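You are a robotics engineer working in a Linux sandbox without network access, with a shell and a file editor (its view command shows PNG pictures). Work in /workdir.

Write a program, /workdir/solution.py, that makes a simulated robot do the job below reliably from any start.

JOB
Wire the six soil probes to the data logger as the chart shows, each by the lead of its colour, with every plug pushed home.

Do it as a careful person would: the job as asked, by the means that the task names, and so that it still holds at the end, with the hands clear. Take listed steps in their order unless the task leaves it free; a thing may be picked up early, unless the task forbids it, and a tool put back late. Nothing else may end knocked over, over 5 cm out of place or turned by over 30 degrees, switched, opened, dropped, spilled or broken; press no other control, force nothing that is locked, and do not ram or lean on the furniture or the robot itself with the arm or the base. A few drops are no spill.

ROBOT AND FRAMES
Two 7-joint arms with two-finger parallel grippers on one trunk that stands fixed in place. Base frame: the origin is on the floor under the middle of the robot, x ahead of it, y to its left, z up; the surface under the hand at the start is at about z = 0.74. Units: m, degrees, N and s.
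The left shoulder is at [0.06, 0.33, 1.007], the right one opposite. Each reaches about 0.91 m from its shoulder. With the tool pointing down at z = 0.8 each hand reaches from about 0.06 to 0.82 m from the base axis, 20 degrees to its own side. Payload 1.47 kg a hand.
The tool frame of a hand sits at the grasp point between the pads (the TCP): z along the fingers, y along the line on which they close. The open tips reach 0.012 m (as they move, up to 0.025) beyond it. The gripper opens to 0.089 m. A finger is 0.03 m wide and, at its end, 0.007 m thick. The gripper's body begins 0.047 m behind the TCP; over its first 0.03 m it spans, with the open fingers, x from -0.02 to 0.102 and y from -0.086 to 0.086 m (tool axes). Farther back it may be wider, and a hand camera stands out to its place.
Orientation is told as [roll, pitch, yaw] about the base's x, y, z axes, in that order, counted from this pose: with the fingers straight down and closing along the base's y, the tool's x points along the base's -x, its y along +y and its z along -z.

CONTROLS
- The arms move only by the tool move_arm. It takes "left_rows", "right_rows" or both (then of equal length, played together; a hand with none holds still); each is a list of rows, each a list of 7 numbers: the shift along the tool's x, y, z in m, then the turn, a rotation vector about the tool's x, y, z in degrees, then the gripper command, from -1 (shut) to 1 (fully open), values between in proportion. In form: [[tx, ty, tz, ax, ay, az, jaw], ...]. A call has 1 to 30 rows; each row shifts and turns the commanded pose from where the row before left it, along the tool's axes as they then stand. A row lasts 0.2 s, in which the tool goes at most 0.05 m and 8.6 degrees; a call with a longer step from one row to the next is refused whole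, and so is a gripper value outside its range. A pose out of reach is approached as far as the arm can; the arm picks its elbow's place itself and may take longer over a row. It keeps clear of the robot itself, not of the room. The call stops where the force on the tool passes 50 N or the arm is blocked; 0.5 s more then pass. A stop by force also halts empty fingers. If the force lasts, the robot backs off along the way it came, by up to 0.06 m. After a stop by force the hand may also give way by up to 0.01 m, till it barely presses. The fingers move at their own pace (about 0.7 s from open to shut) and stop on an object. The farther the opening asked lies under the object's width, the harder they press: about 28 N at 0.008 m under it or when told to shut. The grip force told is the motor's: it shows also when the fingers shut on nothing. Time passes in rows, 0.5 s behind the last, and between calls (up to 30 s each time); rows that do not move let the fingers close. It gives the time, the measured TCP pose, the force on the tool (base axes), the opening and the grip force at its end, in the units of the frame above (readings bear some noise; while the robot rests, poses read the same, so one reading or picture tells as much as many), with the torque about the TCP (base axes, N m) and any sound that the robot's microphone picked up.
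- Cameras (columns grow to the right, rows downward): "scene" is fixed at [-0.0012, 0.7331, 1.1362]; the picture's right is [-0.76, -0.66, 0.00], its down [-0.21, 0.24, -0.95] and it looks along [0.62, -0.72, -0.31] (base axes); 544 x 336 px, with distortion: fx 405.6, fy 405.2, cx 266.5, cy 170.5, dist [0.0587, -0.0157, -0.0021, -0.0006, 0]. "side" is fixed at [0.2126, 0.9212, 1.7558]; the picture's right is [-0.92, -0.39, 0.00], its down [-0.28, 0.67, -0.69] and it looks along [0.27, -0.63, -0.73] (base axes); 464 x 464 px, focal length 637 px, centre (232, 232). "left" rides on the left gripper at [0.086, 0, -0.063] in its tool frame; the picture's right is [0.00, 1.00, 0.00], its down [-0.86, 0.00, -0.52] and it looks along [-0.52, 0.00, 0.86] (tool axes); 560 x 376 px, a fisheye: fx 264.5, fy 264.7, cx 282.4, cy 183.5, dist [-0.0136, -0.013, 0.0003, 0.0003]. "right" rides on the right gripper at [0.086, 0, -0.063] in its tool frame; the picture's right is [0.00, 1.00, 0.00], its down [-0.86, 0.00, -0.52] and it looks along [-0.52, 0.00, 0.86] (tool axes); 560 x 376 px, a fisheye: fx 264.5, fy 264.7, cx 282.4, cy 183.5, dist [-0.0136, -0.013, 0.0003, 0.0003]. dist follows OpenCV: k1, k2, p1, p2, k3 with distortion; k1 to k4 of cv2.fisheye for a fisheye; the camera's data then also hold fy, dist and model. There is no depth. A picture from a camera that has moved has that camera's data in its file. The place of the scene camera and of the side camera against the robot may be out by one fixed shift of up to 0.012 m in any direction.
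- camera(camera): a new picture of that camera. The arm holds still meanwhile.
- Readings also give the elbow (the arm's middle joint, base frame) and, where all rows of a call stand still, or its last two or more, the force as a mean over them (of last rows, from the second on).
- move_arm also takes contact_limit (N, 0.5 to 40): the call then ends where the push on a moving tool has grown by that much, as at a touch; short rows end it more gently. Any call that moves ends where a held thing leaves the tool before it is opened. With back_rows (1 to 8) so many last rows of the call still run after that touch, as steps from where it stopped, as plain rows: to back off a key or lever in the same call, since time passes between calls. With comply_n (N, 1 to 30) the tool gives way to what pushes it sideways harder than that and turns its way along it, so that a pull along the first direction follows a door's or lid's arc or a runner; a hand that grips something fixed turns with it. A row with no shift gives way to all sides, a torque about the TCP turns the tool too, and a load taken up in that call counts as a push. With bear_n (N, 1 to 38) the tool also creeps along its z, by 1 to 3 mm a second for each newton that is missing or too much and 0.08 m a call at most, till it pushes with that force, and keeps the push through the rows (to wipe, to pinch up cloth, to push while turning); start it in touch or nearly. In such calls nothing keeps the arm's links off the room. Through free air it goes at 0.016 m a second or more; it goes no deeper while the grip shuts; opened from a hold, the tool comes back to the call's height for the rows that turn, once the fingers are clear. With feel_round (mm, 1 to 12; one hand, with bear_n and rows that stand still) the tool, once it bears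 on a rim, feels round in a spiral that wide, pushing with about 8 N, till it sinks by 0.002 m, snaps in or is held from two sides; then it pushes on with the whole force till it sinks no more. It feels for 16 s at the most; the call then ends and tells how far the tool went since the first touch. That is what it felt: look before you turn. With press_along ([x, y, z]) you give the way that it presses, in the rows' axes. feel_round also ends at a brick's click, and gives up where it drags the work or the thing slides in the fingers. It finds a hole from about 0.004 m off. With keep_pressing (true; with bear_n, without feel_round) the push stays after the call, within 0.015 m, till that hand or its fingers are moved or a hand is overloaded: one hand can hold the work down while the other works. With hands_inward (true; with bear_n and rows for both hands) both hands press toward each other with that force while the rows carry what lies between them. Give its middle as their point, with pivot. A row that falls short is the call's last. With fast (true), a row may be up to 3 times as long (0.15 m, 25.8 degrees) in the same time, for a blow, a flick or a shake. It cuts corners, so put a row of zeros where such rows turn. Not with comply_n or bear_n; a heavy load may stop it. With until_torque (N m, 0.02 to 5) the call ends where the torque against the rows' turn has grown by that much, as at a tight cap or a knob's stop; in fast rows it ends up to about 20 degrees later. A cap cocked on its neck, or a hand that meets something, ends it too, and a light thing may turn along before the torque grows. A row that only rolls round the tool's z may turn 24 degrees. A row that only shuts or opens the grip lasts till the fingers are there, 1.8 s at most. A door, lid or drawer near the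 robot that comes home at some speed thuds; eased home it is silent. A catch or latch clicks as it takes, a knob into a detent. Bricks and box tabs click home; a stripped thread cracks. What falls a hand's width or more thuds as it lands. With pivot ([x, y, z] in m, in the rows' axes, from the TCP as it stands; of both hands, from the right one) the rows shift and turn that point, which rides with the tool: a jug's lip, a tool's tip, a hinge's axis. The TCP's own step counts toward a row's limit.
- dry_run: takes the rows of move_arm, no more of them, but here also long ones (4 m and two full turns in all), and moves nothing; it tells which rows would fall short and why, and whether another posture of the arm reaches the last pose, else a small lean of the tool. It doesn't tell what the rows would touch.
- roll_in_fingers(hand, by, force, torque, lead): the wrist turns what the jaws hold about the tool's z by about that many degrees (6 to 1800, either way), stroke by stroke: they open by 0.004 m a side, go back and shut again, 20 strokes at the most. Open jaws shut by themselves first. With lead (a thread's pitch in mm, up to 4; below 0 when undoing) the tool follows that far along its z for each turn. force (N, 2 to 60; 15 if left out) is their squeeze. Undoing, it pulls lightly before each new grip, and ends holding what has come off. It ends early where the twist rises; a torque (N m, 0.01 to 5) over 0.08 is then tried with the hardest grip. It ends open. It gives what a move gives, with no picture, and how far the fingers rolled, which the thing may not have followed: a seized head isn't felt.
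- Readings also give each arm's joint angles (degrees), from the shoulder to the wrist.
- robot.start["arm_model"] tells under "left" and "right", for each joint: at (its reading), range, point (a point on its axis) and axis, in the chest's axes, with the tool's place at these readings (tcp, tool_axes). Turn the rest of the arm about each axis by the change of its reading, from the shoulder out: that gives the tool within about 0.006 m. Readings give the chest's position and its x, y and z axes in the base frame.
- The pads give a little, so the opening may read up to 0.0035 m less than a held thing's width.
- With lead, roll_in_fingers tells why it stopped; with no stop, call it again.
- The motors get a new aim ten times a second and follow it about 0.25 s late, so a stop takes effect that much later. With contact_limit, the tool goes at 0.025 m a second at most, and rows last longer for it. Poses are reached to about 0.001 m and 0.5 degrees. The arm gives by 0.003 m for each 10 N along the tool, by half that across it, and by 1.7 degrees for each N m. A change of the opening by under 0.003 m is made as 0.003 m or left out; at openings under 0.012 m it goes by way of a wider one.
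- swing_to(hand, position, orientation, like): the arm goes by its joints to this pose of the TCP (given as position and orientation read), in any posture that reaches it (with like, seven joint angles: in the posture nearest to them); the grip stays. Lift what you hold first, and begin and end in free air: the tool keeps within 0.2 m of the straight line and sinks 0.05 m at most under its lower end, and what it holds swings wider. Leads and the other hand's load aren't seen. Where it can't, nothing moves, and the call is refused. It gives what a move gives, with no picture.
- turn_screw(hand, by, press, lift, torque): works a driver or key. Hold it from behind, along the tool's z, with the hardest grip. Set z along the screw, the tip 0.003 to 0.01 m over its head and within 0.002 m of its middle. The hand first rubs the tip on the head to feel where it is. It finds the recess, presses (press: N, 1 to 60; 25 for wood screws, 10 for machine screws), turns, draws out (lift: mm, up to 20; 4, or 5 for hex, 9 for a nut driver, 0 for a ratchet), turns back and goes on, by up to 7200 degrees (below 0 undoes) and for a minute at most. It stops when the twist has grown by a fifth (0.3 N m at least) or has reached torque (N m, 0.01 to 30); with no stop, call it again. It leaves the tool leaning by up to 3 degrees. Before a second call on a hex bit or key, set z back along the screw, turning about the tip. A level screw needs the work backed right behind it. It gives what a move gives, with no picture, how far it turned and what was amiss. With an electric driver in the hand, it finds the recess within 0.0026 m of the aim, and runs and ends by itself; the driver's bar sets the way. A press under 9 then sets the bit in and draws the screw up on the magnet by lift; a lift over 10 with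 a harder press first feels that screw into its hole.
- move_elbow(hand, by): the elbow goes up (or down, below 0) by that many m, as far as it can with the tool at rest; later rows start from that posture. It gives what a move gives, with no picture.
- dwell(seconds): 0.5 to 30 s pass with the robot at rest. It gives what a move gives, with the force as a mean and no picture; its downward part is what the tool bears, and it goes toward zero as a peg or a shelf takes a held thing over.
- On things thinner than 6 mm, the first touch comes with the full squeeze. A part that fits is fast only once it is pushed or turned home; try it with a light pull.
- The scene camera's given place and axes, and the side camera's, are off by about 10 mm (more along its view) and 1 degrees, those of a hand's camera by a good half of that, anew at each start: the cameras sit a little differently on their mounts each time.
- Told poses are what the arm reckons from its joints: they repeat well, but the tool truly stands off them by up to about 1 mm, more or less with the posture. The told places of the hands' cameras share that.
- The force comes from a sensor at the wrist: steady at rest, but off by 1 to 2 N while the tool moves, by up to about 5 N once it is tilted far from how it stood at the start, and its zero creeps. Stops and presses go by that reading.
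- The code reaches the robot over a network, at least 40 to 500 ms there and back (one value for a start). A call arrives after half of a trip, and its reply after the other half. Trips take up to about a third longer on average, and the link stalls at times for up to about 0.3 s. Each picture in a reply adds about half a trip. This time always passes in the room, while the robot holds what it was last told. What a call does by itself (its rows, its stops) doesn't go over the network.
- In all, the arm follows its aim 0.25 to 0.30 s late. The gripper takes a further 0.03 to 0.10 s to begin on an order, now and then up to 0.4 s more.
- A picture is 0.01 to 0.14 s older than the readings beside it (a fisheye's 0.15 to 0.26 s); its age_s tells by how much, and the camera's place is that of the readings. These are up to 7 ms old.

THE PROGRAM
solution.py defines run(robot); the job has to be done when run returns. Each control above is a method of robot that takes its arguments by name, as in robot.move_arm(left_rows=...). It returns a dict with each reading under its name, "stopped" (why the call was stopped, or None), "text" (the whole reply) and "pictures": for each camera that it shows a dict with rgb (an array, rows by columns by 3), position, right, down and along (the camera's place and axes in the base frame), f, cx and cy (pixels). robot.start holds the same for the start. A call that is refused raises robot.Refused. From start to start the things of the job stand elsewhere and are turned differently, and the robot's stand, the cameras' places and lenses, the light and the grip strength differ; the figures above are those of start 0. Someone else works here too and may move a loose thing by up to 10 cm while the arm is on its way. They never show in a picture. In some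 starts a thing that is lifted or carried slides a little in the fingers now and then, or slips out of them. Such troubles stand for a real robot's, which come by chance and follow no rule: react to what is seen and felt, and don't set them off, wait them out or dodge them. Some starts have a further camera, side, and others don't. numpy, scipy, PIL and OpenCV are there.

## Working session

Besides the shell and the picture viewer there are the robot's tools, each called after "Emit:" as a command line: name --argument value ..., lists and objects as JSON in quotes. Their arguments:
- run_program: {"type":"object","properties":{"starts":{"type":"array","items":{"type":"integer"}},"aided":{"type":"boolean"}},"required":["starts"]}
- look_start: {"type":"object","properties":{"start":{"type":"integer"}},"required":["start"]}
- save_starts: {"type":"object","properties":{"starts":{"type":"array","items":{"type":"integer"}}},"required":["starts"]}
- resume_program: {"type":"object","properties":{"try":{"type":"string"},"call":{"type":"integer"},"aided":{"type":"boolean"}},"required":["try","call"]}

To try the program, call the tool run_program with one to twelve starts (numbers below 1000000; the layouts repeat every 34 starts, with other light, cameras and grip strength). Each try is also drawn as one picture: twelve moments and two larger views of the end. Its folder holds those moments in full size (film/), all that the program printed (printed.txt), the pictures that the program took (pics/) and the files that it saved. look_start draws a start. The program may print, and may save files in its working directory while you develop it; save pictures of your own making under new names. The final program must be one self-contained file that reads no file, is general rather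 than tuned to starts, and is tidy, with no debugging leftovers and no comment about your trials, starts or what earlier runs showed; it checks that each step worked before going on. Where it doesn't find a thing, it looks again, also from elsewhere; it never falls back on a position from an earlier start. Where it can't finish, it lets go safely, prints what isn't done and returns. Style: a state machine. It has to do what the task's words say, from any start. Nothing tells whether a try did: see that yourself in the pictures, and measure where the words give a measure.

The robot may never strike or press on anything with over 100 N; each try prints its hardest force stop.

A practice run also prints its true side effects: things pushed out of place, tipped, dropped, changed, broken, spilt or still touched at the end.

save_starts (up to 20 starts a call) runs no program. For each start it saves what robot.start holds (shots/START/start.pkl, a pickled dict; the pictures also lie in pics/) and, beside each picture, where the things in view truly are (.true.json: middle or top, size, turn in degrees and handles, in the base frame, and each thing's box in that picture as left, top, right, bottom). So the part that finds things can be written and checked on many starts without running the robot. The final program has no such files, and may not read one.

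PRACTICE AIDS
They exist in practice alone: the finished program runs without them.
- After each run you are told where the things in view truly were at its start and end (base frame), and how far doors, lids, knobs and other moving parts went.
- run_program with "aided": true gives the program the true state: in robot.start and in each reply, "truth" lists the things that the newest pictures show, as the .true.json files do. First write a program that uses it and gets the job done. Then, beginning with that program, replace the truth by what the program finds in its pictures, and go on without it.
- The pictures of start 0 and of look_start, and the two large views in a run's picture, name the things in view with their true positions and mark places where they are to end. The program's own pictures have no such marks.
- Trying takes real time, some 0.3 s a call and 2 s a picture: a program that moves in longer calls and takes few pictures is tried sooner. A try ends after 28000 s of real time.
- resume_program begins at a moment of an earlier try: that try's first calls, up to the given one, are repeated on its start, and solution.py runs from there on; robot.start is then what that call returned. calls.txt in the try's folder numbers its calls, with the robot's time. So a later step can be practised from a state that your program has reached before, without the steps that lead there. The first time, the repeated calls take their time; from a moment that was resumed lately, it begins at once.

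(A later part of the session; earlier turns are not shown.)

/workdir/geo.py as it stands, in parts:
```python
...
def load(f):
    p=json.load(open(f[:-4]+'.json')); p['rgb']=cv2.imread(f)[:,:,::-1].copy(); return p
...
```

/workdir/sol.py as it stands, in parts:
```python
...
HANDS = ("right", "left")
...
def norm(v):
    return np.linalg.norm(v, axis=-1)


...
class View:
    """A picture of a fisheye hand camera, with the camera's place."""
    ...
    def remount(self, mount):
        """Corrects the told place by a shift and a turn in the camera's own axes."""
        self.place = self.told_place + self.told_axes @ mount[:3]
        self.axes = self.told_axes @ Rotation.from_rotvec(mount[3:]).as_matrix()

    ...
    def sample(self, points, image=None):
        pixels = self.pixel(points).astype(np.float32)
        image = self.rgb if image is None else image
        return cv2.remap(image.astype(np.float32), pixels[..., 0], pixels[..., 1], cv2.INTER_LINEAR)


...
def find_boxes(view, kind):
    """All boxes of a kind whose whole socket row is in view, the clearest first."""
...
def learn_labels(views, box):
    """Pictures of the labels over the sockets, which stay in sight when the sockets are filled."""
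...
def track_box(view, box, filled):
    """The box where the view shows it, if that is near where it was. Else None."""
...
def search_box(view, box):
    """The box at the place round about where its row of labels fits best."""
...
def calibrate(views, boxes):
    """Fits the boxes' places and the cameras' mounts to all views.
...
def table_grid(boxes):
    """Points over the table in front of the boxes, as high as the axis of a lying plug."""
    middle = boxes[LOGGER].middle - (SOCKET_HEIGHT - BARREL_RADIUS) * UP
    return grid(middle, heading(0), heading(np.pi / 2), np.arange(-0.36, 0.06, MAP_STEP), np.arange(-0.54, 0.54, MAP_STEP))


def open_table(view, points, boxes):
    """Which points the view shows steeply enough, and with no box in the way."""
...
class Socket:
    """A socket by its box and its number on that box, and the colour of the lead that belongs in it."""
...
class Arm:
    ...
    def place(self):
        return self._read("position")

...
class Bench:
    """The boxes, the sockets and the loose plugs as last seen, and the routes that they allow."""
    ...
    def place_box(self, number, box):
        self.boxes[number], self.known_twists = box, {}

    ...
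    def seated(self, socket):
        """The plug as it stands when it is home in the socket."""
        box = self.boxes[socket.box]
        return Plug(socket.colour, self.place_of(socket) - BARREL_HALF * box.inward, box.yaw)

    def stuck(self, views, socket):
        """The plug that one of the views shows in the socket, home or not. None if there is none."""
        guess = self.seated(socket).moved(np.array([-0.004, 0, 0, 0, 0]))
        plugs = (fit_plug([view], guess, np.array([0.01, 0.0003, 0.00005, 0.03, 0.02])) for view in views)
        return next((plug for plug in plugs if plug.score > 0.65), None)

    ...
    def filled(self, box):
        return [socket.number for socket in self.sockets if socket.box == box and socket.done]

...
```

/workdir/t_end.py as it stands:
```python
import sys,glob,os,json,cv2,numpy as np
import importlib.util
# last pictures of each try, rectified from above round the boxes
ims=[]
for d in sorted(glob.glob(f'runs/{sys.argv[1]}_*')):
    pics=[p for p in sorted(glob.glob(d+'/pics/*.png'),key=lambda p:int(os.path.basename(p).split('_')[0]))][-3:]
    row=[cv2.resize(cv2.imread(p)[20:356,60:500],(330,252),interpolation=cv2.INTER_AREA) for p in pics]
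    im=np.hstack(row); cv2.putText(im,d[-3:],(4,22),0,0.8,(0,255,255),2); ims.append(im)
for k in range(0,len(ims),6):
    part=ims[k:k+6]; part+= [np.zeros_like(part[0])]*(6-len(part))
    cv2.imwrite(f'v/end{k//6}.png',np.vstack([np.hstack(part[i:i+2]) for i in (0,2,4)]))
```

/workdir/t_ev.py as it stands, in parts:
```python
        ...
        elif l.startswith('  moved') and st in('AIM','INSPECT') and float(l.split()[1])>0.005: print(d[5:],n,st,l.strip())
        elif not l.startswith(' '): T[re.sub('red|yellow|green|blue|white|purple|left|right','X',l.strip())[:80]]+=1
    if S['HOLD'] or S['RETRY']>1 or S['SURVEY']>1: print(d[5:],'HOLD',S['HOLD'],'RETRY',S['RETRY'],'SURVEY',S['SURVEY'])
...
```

View /workdir/v/end0.png

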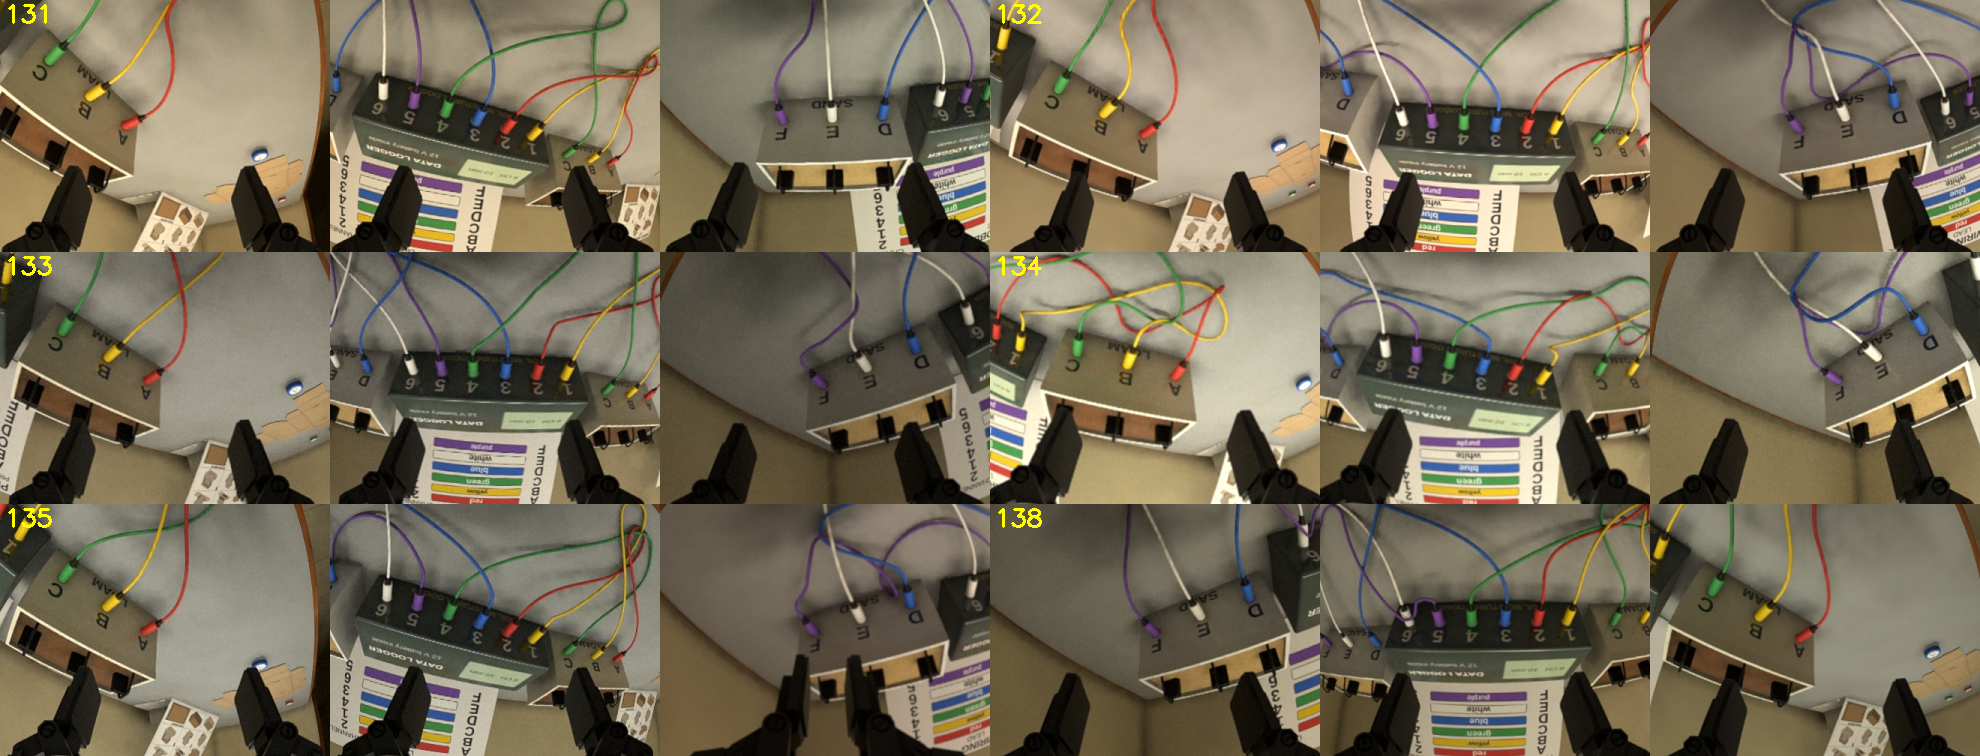

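View /workdir/v/end1.png

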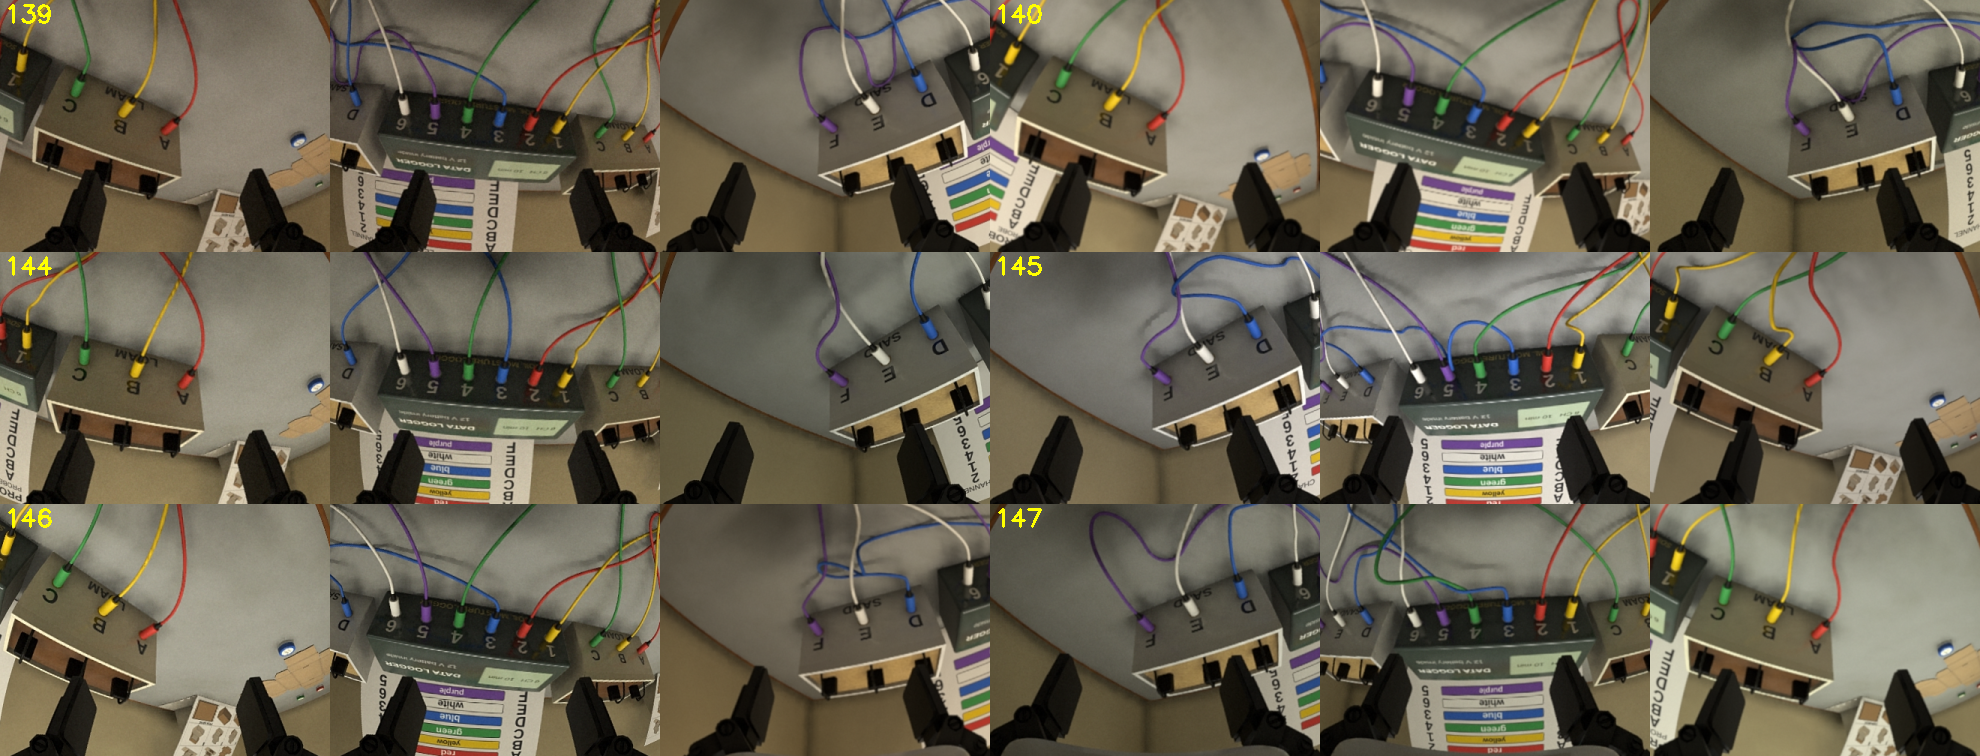

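Emit:
run_program --starts '[1020,1021,1025,1026,1027,1031,1033,1037,1038,1044,1048,1049]'

```text
start 1020: the program ran to its end; ended at 1325 s after 554 calls; force stops 0; side effects: none; picture: runs/091_start1020/film.png
truly, at the start (base frame, m): probe lead middle [0.404, 0.375, 0.74]; probe plug middle [0.433, 0.2, 0.746], turned -166.0 degrees; probe plug middle [0.465, 0.25, 0.747], turned -176.0 degrees; probe lead middle [0.588, 0.433, 0.742]; probe plug middle [0.529, 0.284, 0.746], turned 105.0 degrees; probe plug middle [0.566, 0.274, 0.746], turned 48.0 degrees; probe lead middle [0.492, 0.281, 0.744]; probe plug middle [0.523, 0.131, 0.746], turned 22.0 degrees; probe plug middle [0.563, 0.129, 0.746], turned 23.0 degrees; probe lead middle [0.423, -0.098, 0.742]; probe plug middle [0.425, 0.063, 0.746], turned 0.0 degrees; probe plug middle [0.463, 0.058, 0.746], turned 165.0 degrees; probe lead middle [0.551, -0.173, 0.743]; probe plug middle [0.515, -0.012, 0.746], turned 10.0 degrees; probe plug middle [0.538, -0.018, 0.746], turned 9.0 degrees; probe lead middle [0.58, -0.108, 0.746]
truly, at the end (base frame, m): probe lead middle [0.537, 0.278, 0.761]; probe plug middle [0.638, 0.435, 0.785], turned -70.0 degrees; probe plug middle [0.688, 0.165, 0.785], turned 95.0 degrees; probe lead middle [0.524, 0.277, 0.758]; probe plug middle [0.688, 0.21, 0.785], turned 91.0 degrees; probe plug middle [0.662, 0.37, 0.785], turned 113.0 degrees; probe lead middle [0.539, 0.195, 0.759]; probe plug middle [0.686, 0.075, 0.785], turned 90.0 degrees; probe plug middle [0.687, 0.304, 0.785], turned 112.0 degrees; probe lead middle [0.543, 0.019, 0.758]; probe plug middle [0.673, -0.1, 0.785], turned -97.0 degrees; probe plug middle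 [0.686, 0.12, 0.785], turned -77.0 degrees; probe lead middle [0.52, -0.078, 0.759]; probe plug middle [0.684, -0.015, 0.785], turned -88.0 degrees; probe plug middle [0.662, -0.169, 0.785], turned 80.0 degrees; probe lead middle [0.547, -0.092, 0.764]
GRIP: the fingers don't get the yellow plug alone
PUT_DOWN: the hand with the yellow plug is held back

start 1021: the program ran to its end; ended at 1400 s after 661 calls; force stops 0; side effects: none; picture: runs/091_start1021/film.png
truly, at the start (base frame, m): probe lead middle [0.305, 0.198, 0.742]; probe plug middle [0.317, 0.038, 0.746], turned -169.0 degrees; probe plug middle [0.355, 0.045, 0.746], turned -169.0 degrees; probe lead middle [0.453, 0.228, 0.743]; probe plug middle [0.404, 0.073, 0.747], turned -136.0 degrees; probe plug middle [0.446, 0.068, 0.747], turned -34.0 degrees; probe lead middle [0.406, 0.137, 0.743]; probe plug middle [0.465, -0.016, 0.746], turned -161.0 degrees; probe plug middle [0.496, 0.01, 0.746], turned 32.0 degrees; probe lead middle [0.369, -0.243, 0.744]; probe plug middle [0.318, -0.088, 0.746], turned -164.0 degrees; probe plug middle [0.354, -0.085, 0.746], turned -176.0 degrees; probe lead middle [0.381, -0.234, 0.744]; probe plug middle [0.41, -0.076, 0.746], turned 156.0 degrees; probe plug middle [0.448, -0.088, 0.746], turned 165.0 degrees; probe lead middle [0.553, -0.288, 0.742]
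truly, at the end (base frame, m): probe lead middle [0.445, 0.151, 0.761]; probe plug middle [0.57, 0.292, 0.785], turned -84.0 degrees; probe plug middle [0.572, 0.019, 0.785], turned 91.0 degrees; probe lead middle [0.424, 0.142, 0.757]; probe plug middle [0.572, 0.063, 0.785], turned -73.0 degrees; probe plug middle [0.58, 0.223, 0.785], turned -88.0 degrees; probe lead middle [0.434, 0.048, 0.757]; probe plug middle [0.572, -0.071, 0.785], turned 91.0 degrees; probe plug middle [0.589, 0.153, 0.785], turned 99.0 degrees; probe lead middle [0.483, -0.226, 0.763]; probe plug middle [0.567, -0.262, 0.785], turned 98.0 degrees; probe plug middle [0.572, -0.027, 0.785], turned 93.0 degrees; probe lead middle [0.441, -0.281, 0.759]; probe plug middle [0.578, -0.332, 0.785], turned 53.0 degrees; probe plug middle [0.571, -0.162, 0.785], turned -86.0 degrees; probe lead middle [0.526, -0.296, 0.757]
GRIP: the yellow plug is not held well enough to be pushed
GRIP: the fingers don't get the purple plug alone
GRIP: the fingers don't get the purple plug alone

start 1025: the program ran to its end; ended at 1861 s after 749 calls; force stops 0; side effects: none; picture: runs/091_start1025/film.png
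truly, at the start (base frame, m): probe lead middle [0.408, 0.244, 0.743]; probe plug middle [0.39, 0.079, 0.747], turned 78.0 degrees; probe plug middle [0.427, 0.09, 0.747], turned 179.0 degrees; probe lead middle [0.452, 0.241, 0.743]; probe plug middle [0.467, 0.082, 0.747], turned 9.0 degrees; probe plug middle [0.501, 0.086, 0.747], turned 16.0 degrees; probe lead middle [0.588, 0.164, 0.742]; probe plug middle [0.567, 0.011, 0.746], turned 139.0 degrees; probe plug middle [0.604, 0.002, 0.746], turned 3.0 degrees; probe lead middle [0.381, -0.188, 0.742]; probe plug middle [0.365, -0.028, 0.746], turned 6.0 degrees; probe plug middle [0.403, -0.029, 0.746], turned 171.0 degrees; probe lead middle [0.522, -0.309, 0.742]; probe plug middle [0.471, -0.168, 0.746], turned 57.0 degrees; probe plug middle [0.503, -0.148, 0.746], turned 177.0 degrees; probe lead middle [0.541, -0.202, 0.742]
truly, at the end (base frame, m): probe lead middle [0.514, 0.182, 0.764]; probe plug middle [0.624, 0.342, 0.785], turned 130.0 degrees; probe plug middle [0.635, 0.065, 0.785], turned -93.0 degrees; probe lead middle [0.485, 0.213, 0.759]; probe plug middle [0.636, 0.109, 0.785], turned -90.0 degrees; probe plug middle [0.619, 0.272, 0.785], turned 89.0 degrees; probe lead middle [0.491, 0.077, 0.759]; probe plug middle [0.633, -0.025, 0.785], turned -93.0 degrees; probe plug middle [0.614, 0.202, 0.785], turned 87.0 degrees; probe lead middle [0.547, -0.153, 0.787]; probe plug middle [0.64, -0.196, 0.785], turned 82.0 degrees; probe plug middle [0.635, 0.019, 0.785], turned 92.0 degrees; probe lead middle [0.545, -0.178, 0.76]; probe plug middle [0.634, -0.115, 0.785], turned -90.0 degrees; probe plug middle [0.632, -0.266, 0.785], turned -87.0 degrees; probe lead middle [0.58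, -0.226, 0.765]
PUT_DOWN: the hand with the green plug is held back
GRIP: the fingers don't get the green plug alone

start 1026: the program ran to its end; ended at 1467 s after 634 calls; force stops 0; side effects: none; picture: runs/091_start1026/film.png
truly, at the start (base frame, m): probe lead middle [0.486, 0.312, 0.742]; probe plug middle [0.39, 0.183, 0.746], turned 140.0 degrees; probe plug middle [0.423, 0.164, 0.746], turned -20.0 degrees; probe lead middle [0.501, 0.185, 0.742]; probe plug middle [0.438, 0.037, 0.746], turned 154.0 degrees; probe plug middle [0.474, 0.026, 0.746], turned -6.0 degrees; probe lead middle [0.573, 0.173, 0.742]; probe plug middle [0.547, 0.015, 0.746], turned 167.0 degrees; probe plug middle [0.585, 0.013, 0.746], turned 8.0 degrees; probe lead middle [0.351, -0.297, 0.738]; probe plug middle [0.373, -0.136, 0.75], turned -18.0 degrees; probe plug middle [0.428, -0.156, 0.746], turned -20.0 degrees; probe lead middle [0.358, -0.19, 0.74]; probe plug middle [0.433, -0.047, 0.746], turned -32.0 degrees; probe plug middle [0.464, -0.07, 0.746], turned -27.0 degrees; probe lead middle [0.601, -0.231, 0.742]
truly, at the end (base frame, m): probe lead middle [0.49, 0.191, 0.762]; probe plug middle [0.614, 0.33, 0.785], turned -93.0 degrees; probe plug middle [0.617, 0.062, 0.785], turned 92.0 degrees; probe lead middle [0.474, 0.191, 0.757]; probe plug middle [0.618, 0.26, 0.785], turned -111.0 degrees; probe plug middle [0.615, 0.107, 0.785], turned 94.0 degrees; probe lead middle [0.511, 0.114, 0.768]; probe plug middle [0.616, -0.028, 0.785], turned -89.0 degrees; probe plug middle [0.621, 0.19, 0.785], turned 94.0 degrees; probe lead middle [0.488, -0.097, 0.758]; probe plug middle [0.63, -0.2, 0.785], turned -93.0 degrees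; probe plug middle [0.617, 0.017, 0.785], turned -85.0 degrees; probe lead middle [0.475, -0.198, 0.759]; probe plug middle [0.625, -0.27, 0.785], turned -91.0 degrees; probe plug middle [0.617, -0.118, 0.785], turned -89.0 degrees; probe lead middle [0.516, -0.22, 0.761]
GRIP: the purple plug is not held well enough to be pushed
GRIP: the purple plug is not held well enough to be pushed

start 1027: the program ran to its end; ended at 1626 s after 668 calls; force stops 0; side effects: none; picture: runs/091_start1027/film.png
truly, at the start (base frame, m): probe lead middle [0.457, 0.309, 0.742]; probe plug middle [0.445, 0.149, 0.746], turned 172.0 degrees; probe plug middle [0.483, 0.15, 0.746], turned 13.0 degrees; probe lead middle [0.565, 0.179, 0.742]; probe plug middle [0.508, 0.042, 0.746], turned 80.0 degrees; probe plug middle [0.539, 0.019, 0.746], turned -6.0 degrees; probe lead middle [0.618, 0.18, 0.742]; probe plug middle [0.588, 0.022, 0.746], turned 152.0 degrees; probe plug middle [0.626, 0.019, 0.746], turned 20.0 degrees; probe lead middle [0.488, -0.249, 0.742]; probe plug middle [0.422, -0.103, 0.746], turned 49.0 degrees; probe plug middle [0.458, -0.091, 0.746], turned 165.0 degrees; probe lead middle [0.548, -0.233, 0.742]; probe plug middle [0.5, -0.078, 0.746], turned 18.0 degrees; probe plug middle [0.537, -0.074, 0.746], turned 11.0 degrees; probe lead middle [0.617, -0.267, 0.744]
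truly, at the end (base frame, m): probe lead middle [0.512, 0.205, 0.763]; probe plug middle [0.636, 0.349, 0.785], turned 109.0 degrees; probe plug middle [0.641, 0.076, 0.785], turned 91.0 degrees; probe lead middle [0.501, 0.186, 0.765]; probe plug middle [0.64, 0.121, 0.785], turned -89.0 degrees; probe plug middle [0.651, 0.28, 0.785], turned 105.0 degrees; probe lead middle [0.514, 0.111, 0.756]; probe plug middle [0.64, -0.014, 0.785], turned -105.0 degrees; probe plug middle [0.665, 0.212, 0.785], turned 103.0 degrees; probe lead middle [0.53, -0.097, 0.763]; probe plug middle [0.686, -0.199, 0.785], turned 80.0 degrees; probe plug middle [0.641, 0.031, 0.785], turned 78.0 degrees; probe lead middle [0.517, -0.207, 0.758]; probe plug middle [0.677, -0.269, 0.785], turned -79.0 degrees; probe plug middle [0.641, -0.104, 0.785], turned -87.0 degrees; probe lead middle [0.523, -0.199, 0.762]

start 1031: the program ran to its end; ended at 1409 s after 627 calls; force stops 0; side effects: none; picture: runs/091_start1031/film.png
truly, at the start (base frame, m): probe lead middle [0.478, 0.278, 0.742]; probe plug middle [0.381, 0.15, 0.746], turned 84.0 degrees; probe plug middle [0.414, 0.131, 0.746], turned 97.0 degrees; probe lead middle [0.43, 0.214, 0.745]; probe plug middle [0.405, 0.058, 0.746], turned 173.0 degrees; probe plug middle [0.443, 0.056, 0.746], turned 14.0 degrees; probe lead middle [0.587, 0.29, 0.742]; probe plug middle [0.558, 0.134, 0.746], turned 160.0 degrees; probe plug middle [0.596, 0.13, 0.746], turned 6.0 degrees; probe lead middle [0.376, -0.26, 0.746]; probe plug middle [0.363, -0.105, 0.746], turned -14.0 degrees; probe plug middle [0.416, -0.098, 0.747], turned -10.0 degrees; probe lead middle [0.411, -0.23, 0.743]; probe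 plug middle [0.452, -0.072, 0.746], turned -21.0 degrees; probe plug middle [0.486, -0.091, 0.746], turned -15.0 degrees; probe lead middle [0.563, -0.247, 0.742]
truly, at the end (base frame, m): probe lead middle [0.479, 0.239, 0.759]; probe plug middle [0.623, 0.117, 0.785], turned 94.0 degrees; probe plug middle [0.614, 0.378, 0.785], turned 107.0 degrees; probe lead middle [0.489, 0.249, 0.758]; probe plug middle [0.625, 0.309, 0.785], turned -101.0 degrees; probe plug middle [0.622, 0.162, 0.785], turned 99.0 degrees; probe lead middle [0.483, 0.132, 0.757]; probe plug middle [0.624, 0.027, 0.785], turned 116.0 degrees; probe plug middle [0.637, 0.24, 0.785], turned 102.0 degrees; probe lead middle [0.497, -0.058, 0.761]; probe plug middle [0.609, -0.147, 0.785], turned 83.0 degrees; probe plug middle [0.623, 0.072, 0.785], turned -88.0 degrees; probe lead middle [0.469, -0.111, 0.761]; probe plug middle [0.624, -0.063, 0.785], turned -90.0 degrees; probe plug middle [0.608, -0.217, 0.785], turned -88.0 degrees; probe lead middle [0.478, -0.151, 0.77]

start 1033: the program ran to its end; ended at 1496 s after 642 calls; force stops 0; side effects: none; picture: runs/091_start1033/film.png
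truly, at the start (base frame, m): probe lead middle [0.405, 0.369, 0.74]; probe plug middle [0.439, 0.211, 0.746], turned -160.0 degrees; probe plug middle [0.475, 0.224, 0.746], turned -160.0 degrees; probe lead middle [0.565, 0.409, 0.742]; probe plug middle [0.53, 0.259, 0.746], turned 128.0 degrees; probe plug middle [0.566, 0.246, 0.746], turned -2.0 degrees; probe lead middle [0.608, 0.258, 0.742]; probe plug middle [0.55, 0.111, 0.746], turned 145.0 degrees; probe plug middle [0.585, 0.097, 0.746], turned -11.0 degrees; probe lead middle [0.478, -0.085, 0.742]; probe plug middle [0.434, 0.063, 0.746], turned 39.0 degrees; probe plug middle [0.469, 0.078, 0.746], turned -174.0 degrees; probe lead middle [0.561, -0.205, 0.744]; probe plug middle [0.518, -0.05, 0.747], turned 10.0 degrees; probe plug middle [0.554, -0.045, 0.747], turned 4.0 degrees; probe lead middle [0.582, -0.173, 0.744]
truly, at the end (base frame, m): probe lead middle [0.519, 0.292, 0.763]; probe plug middle [0.635, 0.441, 0.785], turned -73.0 degrees; probe plug middle [0.655, 0.167, 0.785], turned -97.0 degrees; probe lead middle [0.513, 0.293, 0.759]; probe plug middle [0.655, 0.374, 0.785], turned -92.0 degrees; probe plug middle [0.657, 0.212, 0.785], turned -96.0 degrees; probe lead middle [0.551, 0.21, 0.761]; probe plug middle [0.651, 0.077, 0.785], turned -93.0 degrees; probe plug middle [0.676, 0.307, 0.785], turned 108.0 degrees; probe lead middle [0.541, -0.002, 0.761]; probe plug middle [0.693, -0.103, 0.785], turned 85.0 degrees; probe plug middle [0.653, 0.122, 0.785], turned 84.0 degrees; probe lead middle [0.537, -0.122, 0.759]; probe plug middle [0.646, -0.013, 0.785], turned -93.0 degrees; probe plug middle [0.687, -0.172, 0.785], turned -46.0 degrees; probe lead middle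 [0.565, -0.12, 0.759]
GRIP: the blue plug is not held well enough to be pushed
GRIP: the blue plug is not held well enough to be pushed
GRIP: the blue plug is not held well enough to be pushed
GRIP: the yellow plug is not held well enough to be pushed
GRIP: the fingers don't get the yellow plug alone

start 1037: the program ran to its end; ended at 1612 s after 757 calls; force stops 0; side effects: none; picture: runs/091_start1037/film.png
truly, at the start (base frame, m): probe lead middle [0.503, 0.333, 0.744]; probe plug middle [0.42, 0.195, 0.746], turned 164.0 degrees; probe plug middle [0.467, 0.175, 0.747], turned 165.0 degrees; probe lead middle [0.503, 0.215, 0.743]; probe plug middle [0.513, 0.055, 0.746], turned -169.0 degrees; probe plug middle [0.551, 0.061, 0.746], turned -170.0 degrees; probe lead middle [0.613, 0.324, 0.742]; probe plug middle [0.576, 0.167, 0.746], turned 164.0 degrees; probe plug middle [0.614, 0.163, 0.746], turned 4.0 degrees; probe lead middle [0.411, -0.231, 0.742]; probe plug middle [0.433, -0.071, 0.746], turned -14.0 degrees; probe plug middle [0.47, -0.081, 0.746], turned -15.0 degrees; probe lead middle [0.523, -0.234, 0.742]; probe plug middle [0.509, -0.073, 0.746], turned 6.0 degrees; probe plug middle [0.547, -0.075, 0.746], turned 171.0 degrees; probe lead middle [0.585, -0.201, 0.742]
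truly, at the end (base frame, m): probe lead middle [0.537, 0.257, 0.758]; probe plug middle [0.668, 0.385, 0.785], turned -88.0 degrees; probe plug middle [0.643, 0.119, 0.785], turned 94.0 degrees; probe lead middle [0.513, 0.244, 0.755]; probe plug middle [0.64, 0.164, 0.785], turned 98.0 degrees; probe plug middle [0.676, 0.316, 0.785], turned 99.0 degrees; probe lead middle [0.525, 0.145, 0.758]; probe plug middle [0.648, 0.029, 0.785], turned 94.0 degrees; probe plug middle [0.684, 0.246, 0.785], turned 99.0 degrees; probe lead middle [0.549, -0.084, 0.766]; probe plug middle [0.692, -0.139, 0.785], turned 73.0 degrees; probe plug middle [0.645, 0.074, 0.785], turned -83.0 degrees; probe lead middle [0.519, -0.136, 0.761]; probe plug middle [0.674, -0.207, 0.785], turned 73.0 degrees; probe plug middle [0.651, -0.061, 0.785], turned -86.0 degrees; probe lead middle [0.521, -0.142, 0.765]
GRIP: the green plug is not held well enough to be pushed
GRIP: the fingers don't get the red plug alone
GRIP: the fingers don't get the purple plug alone
PUT_DOWN: the hand with the purple plug is held back
GRIP: the white plug is not held well enough to be pushed

start 1038: the program ran to its end; ended at 1540 s after 683 calls; force stops 0; side effects: none; picture: runs/091_start1038/film.png
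truly, at the start (base frame, m): probe lead middle [0.336, 0.215, 0.742]; probe plug middle [0.339, 0.054, 0.746], turned 178.0 degrees; probe plug middle [0.377, 0.06, 0.746], turned 18.0 degrees; probe lead middle [0.46, 0.357, 0.742]; probe plug middle [0.422, 0.201, 0.746], turned 154.0 degrees; probe plug middle [0.46, 0.197, 0.746], turned 13.0 degrees; probe lead middle [0.502, 0.259, 0.742]; probe plug middle [0.439, 0.114, 0.746], turned 146.0 degrees; probe plug middle [0.474, 0.099, 0.746], turned -15.0 degrees; probe lead middle [0.375, -0.2, 0.742]; probe plug middle [0.346, -0.042, 0.746], turned 37.0 degrees; probe plug middle [0.384, -0.039, 0.746], turned 148.0 degrees; probe lead middle [0.426, -0.151, 0.742]; probe plug middle [0.414, 0.004, 0.746], turned 164.0 degrees; probe plug middle [0.452, 0.01, 0.746], turned -11.0 degrees; probe lead middle [0.497, -0.24, 0.742]
truly, at the end (base frame, m): probe lead middle [0.423, 0.237, 0.761]; probe plug middle [0.542, 0.389, 0.785], turned 117.0 degrees; probe plug middle [0.555, 0.118, 0.785], turned -138.0 degrees; probe lead middle [0.406, 0.239, 0.757]; probe plug middle [0.549, 0.162, 0.785], turned 104.0 degrees; probe plug middle [0.565, 0.323, 0.785], turned -80.0 degrees; probe lead middle [0.434, 0.156, 0.76]; probe plug middle [0.569, 0.029, 0.785], turned 100.0 degrees; probe plug middle [0.588, 0.257, 0.785], turned 111.0 degrees; probe lead middle [0.439, -0.054, 0.759]; probe plug middle [0.581, -0.159, 0.785], turned 79.0 degrees; probe plug middle [0.563, 0.073, 0.785], turned 95.0 degrees; probe lead middle [0.441, -0.117, 0.762]; probe plug middle [0.568, -0.228, 0.785], turned -10.0 degrees; probe plug middle [0.583, -0.06, 0.785], turned -78.0 degrees; probe lead middle [0.445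, -0.15, 0.758]
PUT_DOWN: the hand with the yellow plug is held back
REGRIP: something keeps the yellow plug from going home

start 1044: the program ran to its end; ended at 1746 s after 699 calls; force stops 0; side effects: none; picture: runs/091_start1044/film.png
truly, at the start (base frame, m): probe lead middle [0.478, 0.267, 0.742]; probe plug middle [0.441, 0.11, 0.746], turned 163.0 degrees; probe plug middle [0.479, 0.106, 0.746], turned 4.0 degrees; probe lead middle [0.556, 0.275, 0.744]; probe plug middle [0.522, 0.116, 0.746], turned 176.0 degrees; probe plug middle [0.561, 0.116, 0.746], turned 177.0 degrees; probe lead middle [0.604, 0.309, 0.742]; probe plug middle [0.594, 0.15, 0.746], turned 1.0 degrees; probe plug middle [0.632, 0.15, 0.746], turned 171.0 degrees; probe lead middle [0.432, -0.247, 0.742]; probe plug middle [0.422, -0.087, 0.746], turned 4.0 degrees; probe plug middle [0.46, -0.089, 0.746], turned 169.0 degrees; probe lead middle [0.515, -0.192, 0.742]; probe plug middle [0.505, -0.031, 0.746], turned 4.0 degrees; probe plug middle [0.543, -0.034, 0.746], turned 169.0 degrees; probe lead middle [0.626, -0.13, 0.742]
truly, at the end (base frame, m): probe lead middle [0.572, 0.259, 0.763]; probe plug middle [0.683, 0.403, 0.785], turned -97.0 degrees; probe plug middle [0.696, 0.118, 0.785], turned 90.0 degrees; probe lead middle [0.589, 0.201, 0.763]; probe plug middle [0.677, 0.333, 0.785], turned -102.0 degrees; probe plug middle [0.698, 0.163, 0.785], turned 87.0 degrees; probe lead middle [0.551, 0.144, 0.756]; probe plug middle [0.67, 0.263, 0.785], turned -107.0 degrees; probe plug middle [0.693, 0.028, 0.785], turned 90.0 degrees; probe lead middle [0.594, -0.084, 0.771]; probe plug middle [0.689, -0.15, 0.785], turned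 73.0 degrees; probe plug middle [0.694, 0.073, 0.785], turned 89.0 degrees; probe lead middle [0.555, -0.085, 0.758]; probe plug middle [0.689, -0.062, 0.785], turned -90.0 degrees; probe plug middle [0.672, -0.218, 0.785], turned 74.0 degrees; probe lead middle [0.622, -0.158, 0.76]

start 1048: the program ran to its end; ended at 1683 s after 762 calls; force stops 0; side effects: none; picture: runs/091_start1048/film.png
truly, at the start (base frame, m): probe lead middle [0.384, 0.294, 0.742]; probe plug middle [0.322, 0.145, 0.746], turned 106.0 degrees; probe plug middle [0.359, 0.135, 0.746], turned 44.0 degrees; probe lead middle [0.469, 0.392, 0.743]; probe plug middle [0.404, 0.242, 0.746], turned 102.0 degrees; probe plug middle [0.437, 0.238, 0.747], turned -94.0 degrees; probe lead middle [0.481, 0.266, 0.743]; probe plug middle [0.454, 0.107, 0.746], turned 170.0 degrees; probe plug middle [0.491, 0.107, 0.746], turned 178.0 degrees; probe lead middle [0.379, -0.203, 0.742]; probe plug middle [0.341, -0.042, 0.746], turned -173.0 degrees; probe plug middle [0.377, -0.047, 0.746], turned 5.0 degrees; probe lead middle [0.453, -0.131, 0.744]; probe plug middle [0.414, 0.021, 0.746], turned 12.0 degrees; probe plug middle [0.452, 0.034, 0.746], turned 0.0 degrees; probe lead middle [0.493, -0.149, 0.742]
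truly, at the end (base frame, m): probe lead middle [0.432, 0.294, 0.765]; probe plug middle [0.544, 0.444, 0.785], turned -97.0 degrees; probe plug middle [0.549, 0.157, 0.785], turned 97.0 degrees; probe lead middle [0.404, 0.289, 0.76]; probe plug middle [0.548, 0.374, 0.785], turned -101.0 degrees; probe plug middle [0.547, 0.202, 0.785], turned 130.0 degrees; probe lead middle [0.458, 0.2, 0.761]; probe plug middle [0.554, 0.067, 0.785], turned -88.0 degrees; probe plug middle [0.549, 0.304, 0.785], turned -90.0 degrees; probe lead middle [0.456, -0.051, 0.762]; probe plug middle [0.587, -0.104, 0.785], turned 82.0 degrees; probe plug middle [0.552, 0.112, 0.785], turned 93.0 degrees; probe lead middle [0.418, -0.099, 0.76]; probe plug middle [0.559, -0.023, 0.785], turned -78.0 degrees; probe plug middle [0.579, -0.173, 0.785], turned 82.0 degrees; probe lead middle [0.437, -0.116, 0.765]
GRIP: the hand with the purple plug is held back
GRIP: the yellow plug is not held well enough to be pushed
CARRY: the hand with the purple plug is held back
GRIP: the fingers don't get the purple plug alone
GRIP: the fingers don't get the purple plug alone
GRIP: the fingers don't get the purple plug alone
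GRIP: the hand with the purple plug is held back
GRIP: the fingers don't get the purple plug alone
GRIP: the fingers don't get the purple plug alone

start 1049: the program ran to its end; ended at 1490 s after 587 calls; force stops 0; side effects: none; picture: runs/091_start1049/film.png
truly, at the start (base frame, m): probe lead middle [0.387, 0.315, 0.744]; probe plug middle [0.321, 0.168, 0.746], turned 4.0 degrees; probe plug middle [0.361, 0.156, 0.746], turned 19.0 degrees; probe lead middle [0.466, 0.474, 0.743]; probe plug middle [0.433, 0.317, 0.747], turned -45.0 degrees; probe plug middle [0.471, 0.314, 0.746], turned 132.0 degrees; probe lead middle [0.38, 0.313, 0.744]; probe plug middle [0.433, 0.164, 0.746], turned -158.0 degrees; probe plug middle [0.469, 0.177, 0.746], turned -158.0 degrees; probe lead middle [0.377, -0.094, 0.743]; probe plug middle [0.337, 0.068, 0.746], turned -172.0 degrees; probe plug middle [0.375, 0.06, 0.746], turned 6.0 degrees; probe lead middle [0.446, -0.118, 0.742]; probe plug middle [0.419, 0.041, 0.746], turned 127.0 degrees; probe plug middle [0.456, 0.043, 0.746], turned 25.0 degrees; probe lead middle [0.52, -0.099, 0.742]
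truly, at the end (base frame, m): probe lead middle [0.465, 0.37, 0.764]; probe plug middle [0.599, 0.502, 0.785], turned 96.0 degrees; probe plug middle [0.568, 0.223, 0.785], turned 90.0 degrees; probe lead middle [0.447, 0.373, 0.756]; probe plug middle [0.599, 0.432, 0.785], turned 94.0 degrees; probe plug middle [0.569, 0.268, 0.785], turned 91.0 degrees; probe lead middle [0.455, 0.257, 0.769]; probe plug middle [0.565, 0.133, 0.785], turned 91.0 degrees; probe plug middle [0.599, 0.362, 0.785], turned 60.0 degrees; probe lead middle [0.501, 0.012, 0.783]; probe plug middle [0.574, -0.04, 0.785], turned 80.0 degrees; probe plug middle [0.566, 0.177, 0.785], turned 90.0 degrees; probe lead middle [0.416, -0.033, 0.757]; probe plug middle [0.562, -0.109, 0.785], turned 32.0 degrees; probe plug middle [0.562, 0.042, 0.785], turned -90.0 degrees; probe lead middle [0.505, -0.055, 0.763]
GRIP: the fingers don't get the purple plug alone
```

```bash
cd /workdir
cat > t_meas.py <<'E'
import sys,glob,os,json
from multiprocessing import Pool
from sol import *
def one(d):
    pics=[p for p in sorted(glob.glob(d+'/pics/*.png'),key=lambda p:int(os.path.basename(p).split('_')[0])) if not os.path.basename(p).startswith('000')]
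    def V(p):
        j=json.load(open(p[:-4]+'.json')); j['rgb']=cv2.imread(p)[...,::-1].copy()
        return View(j,p[:-4].split('_')[-1],np.zeros(6))
    views=[V(p) for p in pics[:19]]; boxes={}
    for v in views[:5]:
        L=find_boxes(v,'logger')
        if L:
            m=boxes.setdefault(1,L[0]).middle
            for p in find_boxes(v,'planter'): boxes.setdefault(1+(1 if p.middle[1]<m[1] else -1),p)
        if len(boxes)==3: break
    boxes,mounts,_=calibrate(views,[boxes[i] for i in range(3)])
    pts=table_grid(boxes)[::4,::4]
    grey={h:np.median(np.log(np.vstack([v.sample(pts)[open_table(v,pts,boxes)] for v in views if v.hand==h])+6),0) for h in HANDS}
    for v in views: v.grey=grey[v.hand]
    for b in boxes: b.labels=learn_labels(views,b)
    want=[['red','yellow','green'],['yellow','red','blue','green','purple','white'],['blue','white','purple']]
    S=[Socket(b,n,c,True) for b in range(3) for n,c in enumerate(want[b])]
    first=list(boxes); B=Bench({},boxes,S); last=[V(p) for p in pics[-3:]]
    for v in last: v.remount(mounts[v.hand]); v.grey=grey[v.hand]
    out=[]
    for b in range(3):
        v=min(last,key=lambda v:abs(v.place[1]-boxes[b].middle[1])) if b!=1 else last[1]
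        f=track_box(v,boxes[b],B.filled(b)) or track_box(v,search_box(v,boxes[b]),B.filled(b))
        if f: B.place_box(b,f)
        for s in S:
            if s.box==b:
                p=B.stuck([v],s); out.append(np.nan if p is None else 1000*(p.middle-B.seated(s).middle)@B.boxes[b].inward)
    return f"{d[5:]:14s} "+' '.join(f'{x:5.1f}' for x in out)+f"  box shift max {max(norm(a.centre-b.centre) for a,b in zip(first,B.boxes))*1000:.0f} mm"
with Pool(4) as P: print('\n'.join(P.map(one,sorted(glob.glob('runs/089_*')+glob.glob('runs/091_*')))))
E
python t_meas.py; python t_end.py 091; python -c "
import cv2,numpy as np
cv2.imwrite('/workdir/v/a.png',cv2.resize(np.vstack([cv2.imread('/workdir/v/end0.png'),cv2.imread('/workdir/v/end1.png')]),None,fx=.8,fy=.8,interpolation=cv2.INTER_AREA))"
cat runs/089_*/printed.txt runs/091_*/printed.txt | sed -E 's/red|yellow|green|blue|white|purple/X/' | sort | uniq -c | sort -rn; cmp solution.py runs/091_start1020/solution.py && cmp solution.py runs/089_start131/solution.py && echo "solution.py is the tested file"
```

```text
089_start131    -0.6   1.6  -1.2   1.4   0.3  -0.7   1.0   1.1   1.0  -0.3   1.5   0.6  box shift max 1 mm
089_start132    -0.5   1.3  -0.1  -0.1   1.0   1.3   0.6   0.9   0.9   0.2   1.3   0.4  box shift max 1 mm
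089_start133     0.4   0.7   0.4   1.3   0.8   1.0   0.5   0.4   1.0   0.5   0.9   0.2  box shift max 1 mm
089_start134     0.9   1.5   0.5   1.1   1.3   0.8   1.5   1.0   1.2   0.0  -0.1   0.6  box shift max 1 mm
089_start135     0.3   1.4   0.1   0.7   0.9   0.8   0.8   0.6   0.8   0.2   1.6   0.4  box shift max 0 mm
089_start138     0.4   1.4   0.3  -0.3   0.5   1.0   1.2   0.3  -0.4  -0.1   1.4   0.7  box shift max 3 mm
089_start139     0.4   1.5   0.3   0.9   1.1  -0.5   0.7   1.0   1.2   0.5  -0.1   0.4  box shift max 1 mm
089_start140    -0.5   1.7   0.6   1.5   0.4   1.4   1.1   1.1   1.5   0.1   1.4   0.6  box shift max 1 mm
089_start144     0.5   1.3   0.3   0.6   0.8   1.0   0.0  -0.3   1.2   0.1   0.8   0.3  box shift max 1 mm
089_start145     0.3   1.8  -0.1   1.0   1.3   1.3   0.8   1.1   0.7   0.4   0.9   0.5  box shift max 0 mm
089_start146     0.2   1.2   0.2   1.1   0.4   0.9   0.9   0.5   0.7   0.8   1.5   0.6  box shift max 1 mm
089_start147     1.0   1.5  -0.5   0.1   1.4   1.6   0.2   0.3   1.1  -0.1   1.0  -0.4  box shift max 2 mm
091_start1020    0.2   1.4   0.4   1.5   1.1  -0.5   1.3   1.0   1.5   0.2   1.2   0.3  box shift max 1 mm
091_start1021   -0.3   1.3  -0.0   1.0   1.5   0.8   0.9   0.4   1.3   0.3   0.7   0.3  box shift max 0 mm
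091_start1025    0.2   1.5   0.0   1.4   0.5   0.9  -0.6   0.6   1.2   0.5   1.5  -0.5  box shift max 1 mm
091_start1026    0.5   1.2  -0.4  -0.1   1.3   1.4   0.8   1.2   1.2   0.3  -0.7   0.8  box shift max 0 mm
091_start1027   -0.1   1.5  -0.8   0.6   1.1   0.5  -0.0   0.4   0.4   0.1   0.8   0.2  box shift max 1 mm
091_start1031    0.1   1.3   0.5  -0.2   0.8   1.1   0.9   0.8   1.4   0.0  -0.5   0.4  box shift max 1 mm
091_start1033    0.3   1.6   0.5   1.3   1.1   1.1   1.6   0.8   1.4   0.7   1.4   0.7  box shift max 1 mm
091_start1037    0.5   1.5   0.0   0.7   0.8   0.9   1.4   1.4   0.4   0.5   1.0   0.6  box shift max 1 mm
091_start1038    0.1   1.6   0.5   0.8   0.6   0.7   0.6   0.6   0.8  -0.1  -0.4   0.1  box shift max 1 mm
091_start1044    0.0   1.4  -0.7   1.7   0.7   0.8   0.7   0.5   1.1  -1.8   1.1   0.4  box shift max 1 mm
091_start1048   -0.8   1.7   0.0   1.2   1.3   1.3   0.9   1.6   1.1  -0.1  -0.2   0.5  box shift max 0 mm
091_start1049    0.2   1.2  -0.0   1.1   1.0   0.7   1.4   2.1   0.5   0.7   1.3   1.1  box shift max 1 mm
     20 GRIP: the fingers don't get the X plug alone
     13 GRIP: the X plug is not held well enough to be pushed
      4 PUT_DOWN: the hand with the X plug is held back
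      2 GRIP: the hand with the X plug is held back
      2 GRIP: the X plug has slipped in the fingers
      2 FEEL: the X plug doesn't find its socket
      2 CARRY: the hand with the X plug is held back
      1 REGRIP: the X plug has fallen off its socket
      1 REGRIP: something keeps the X plug from going home
solution.py is the tested file
```

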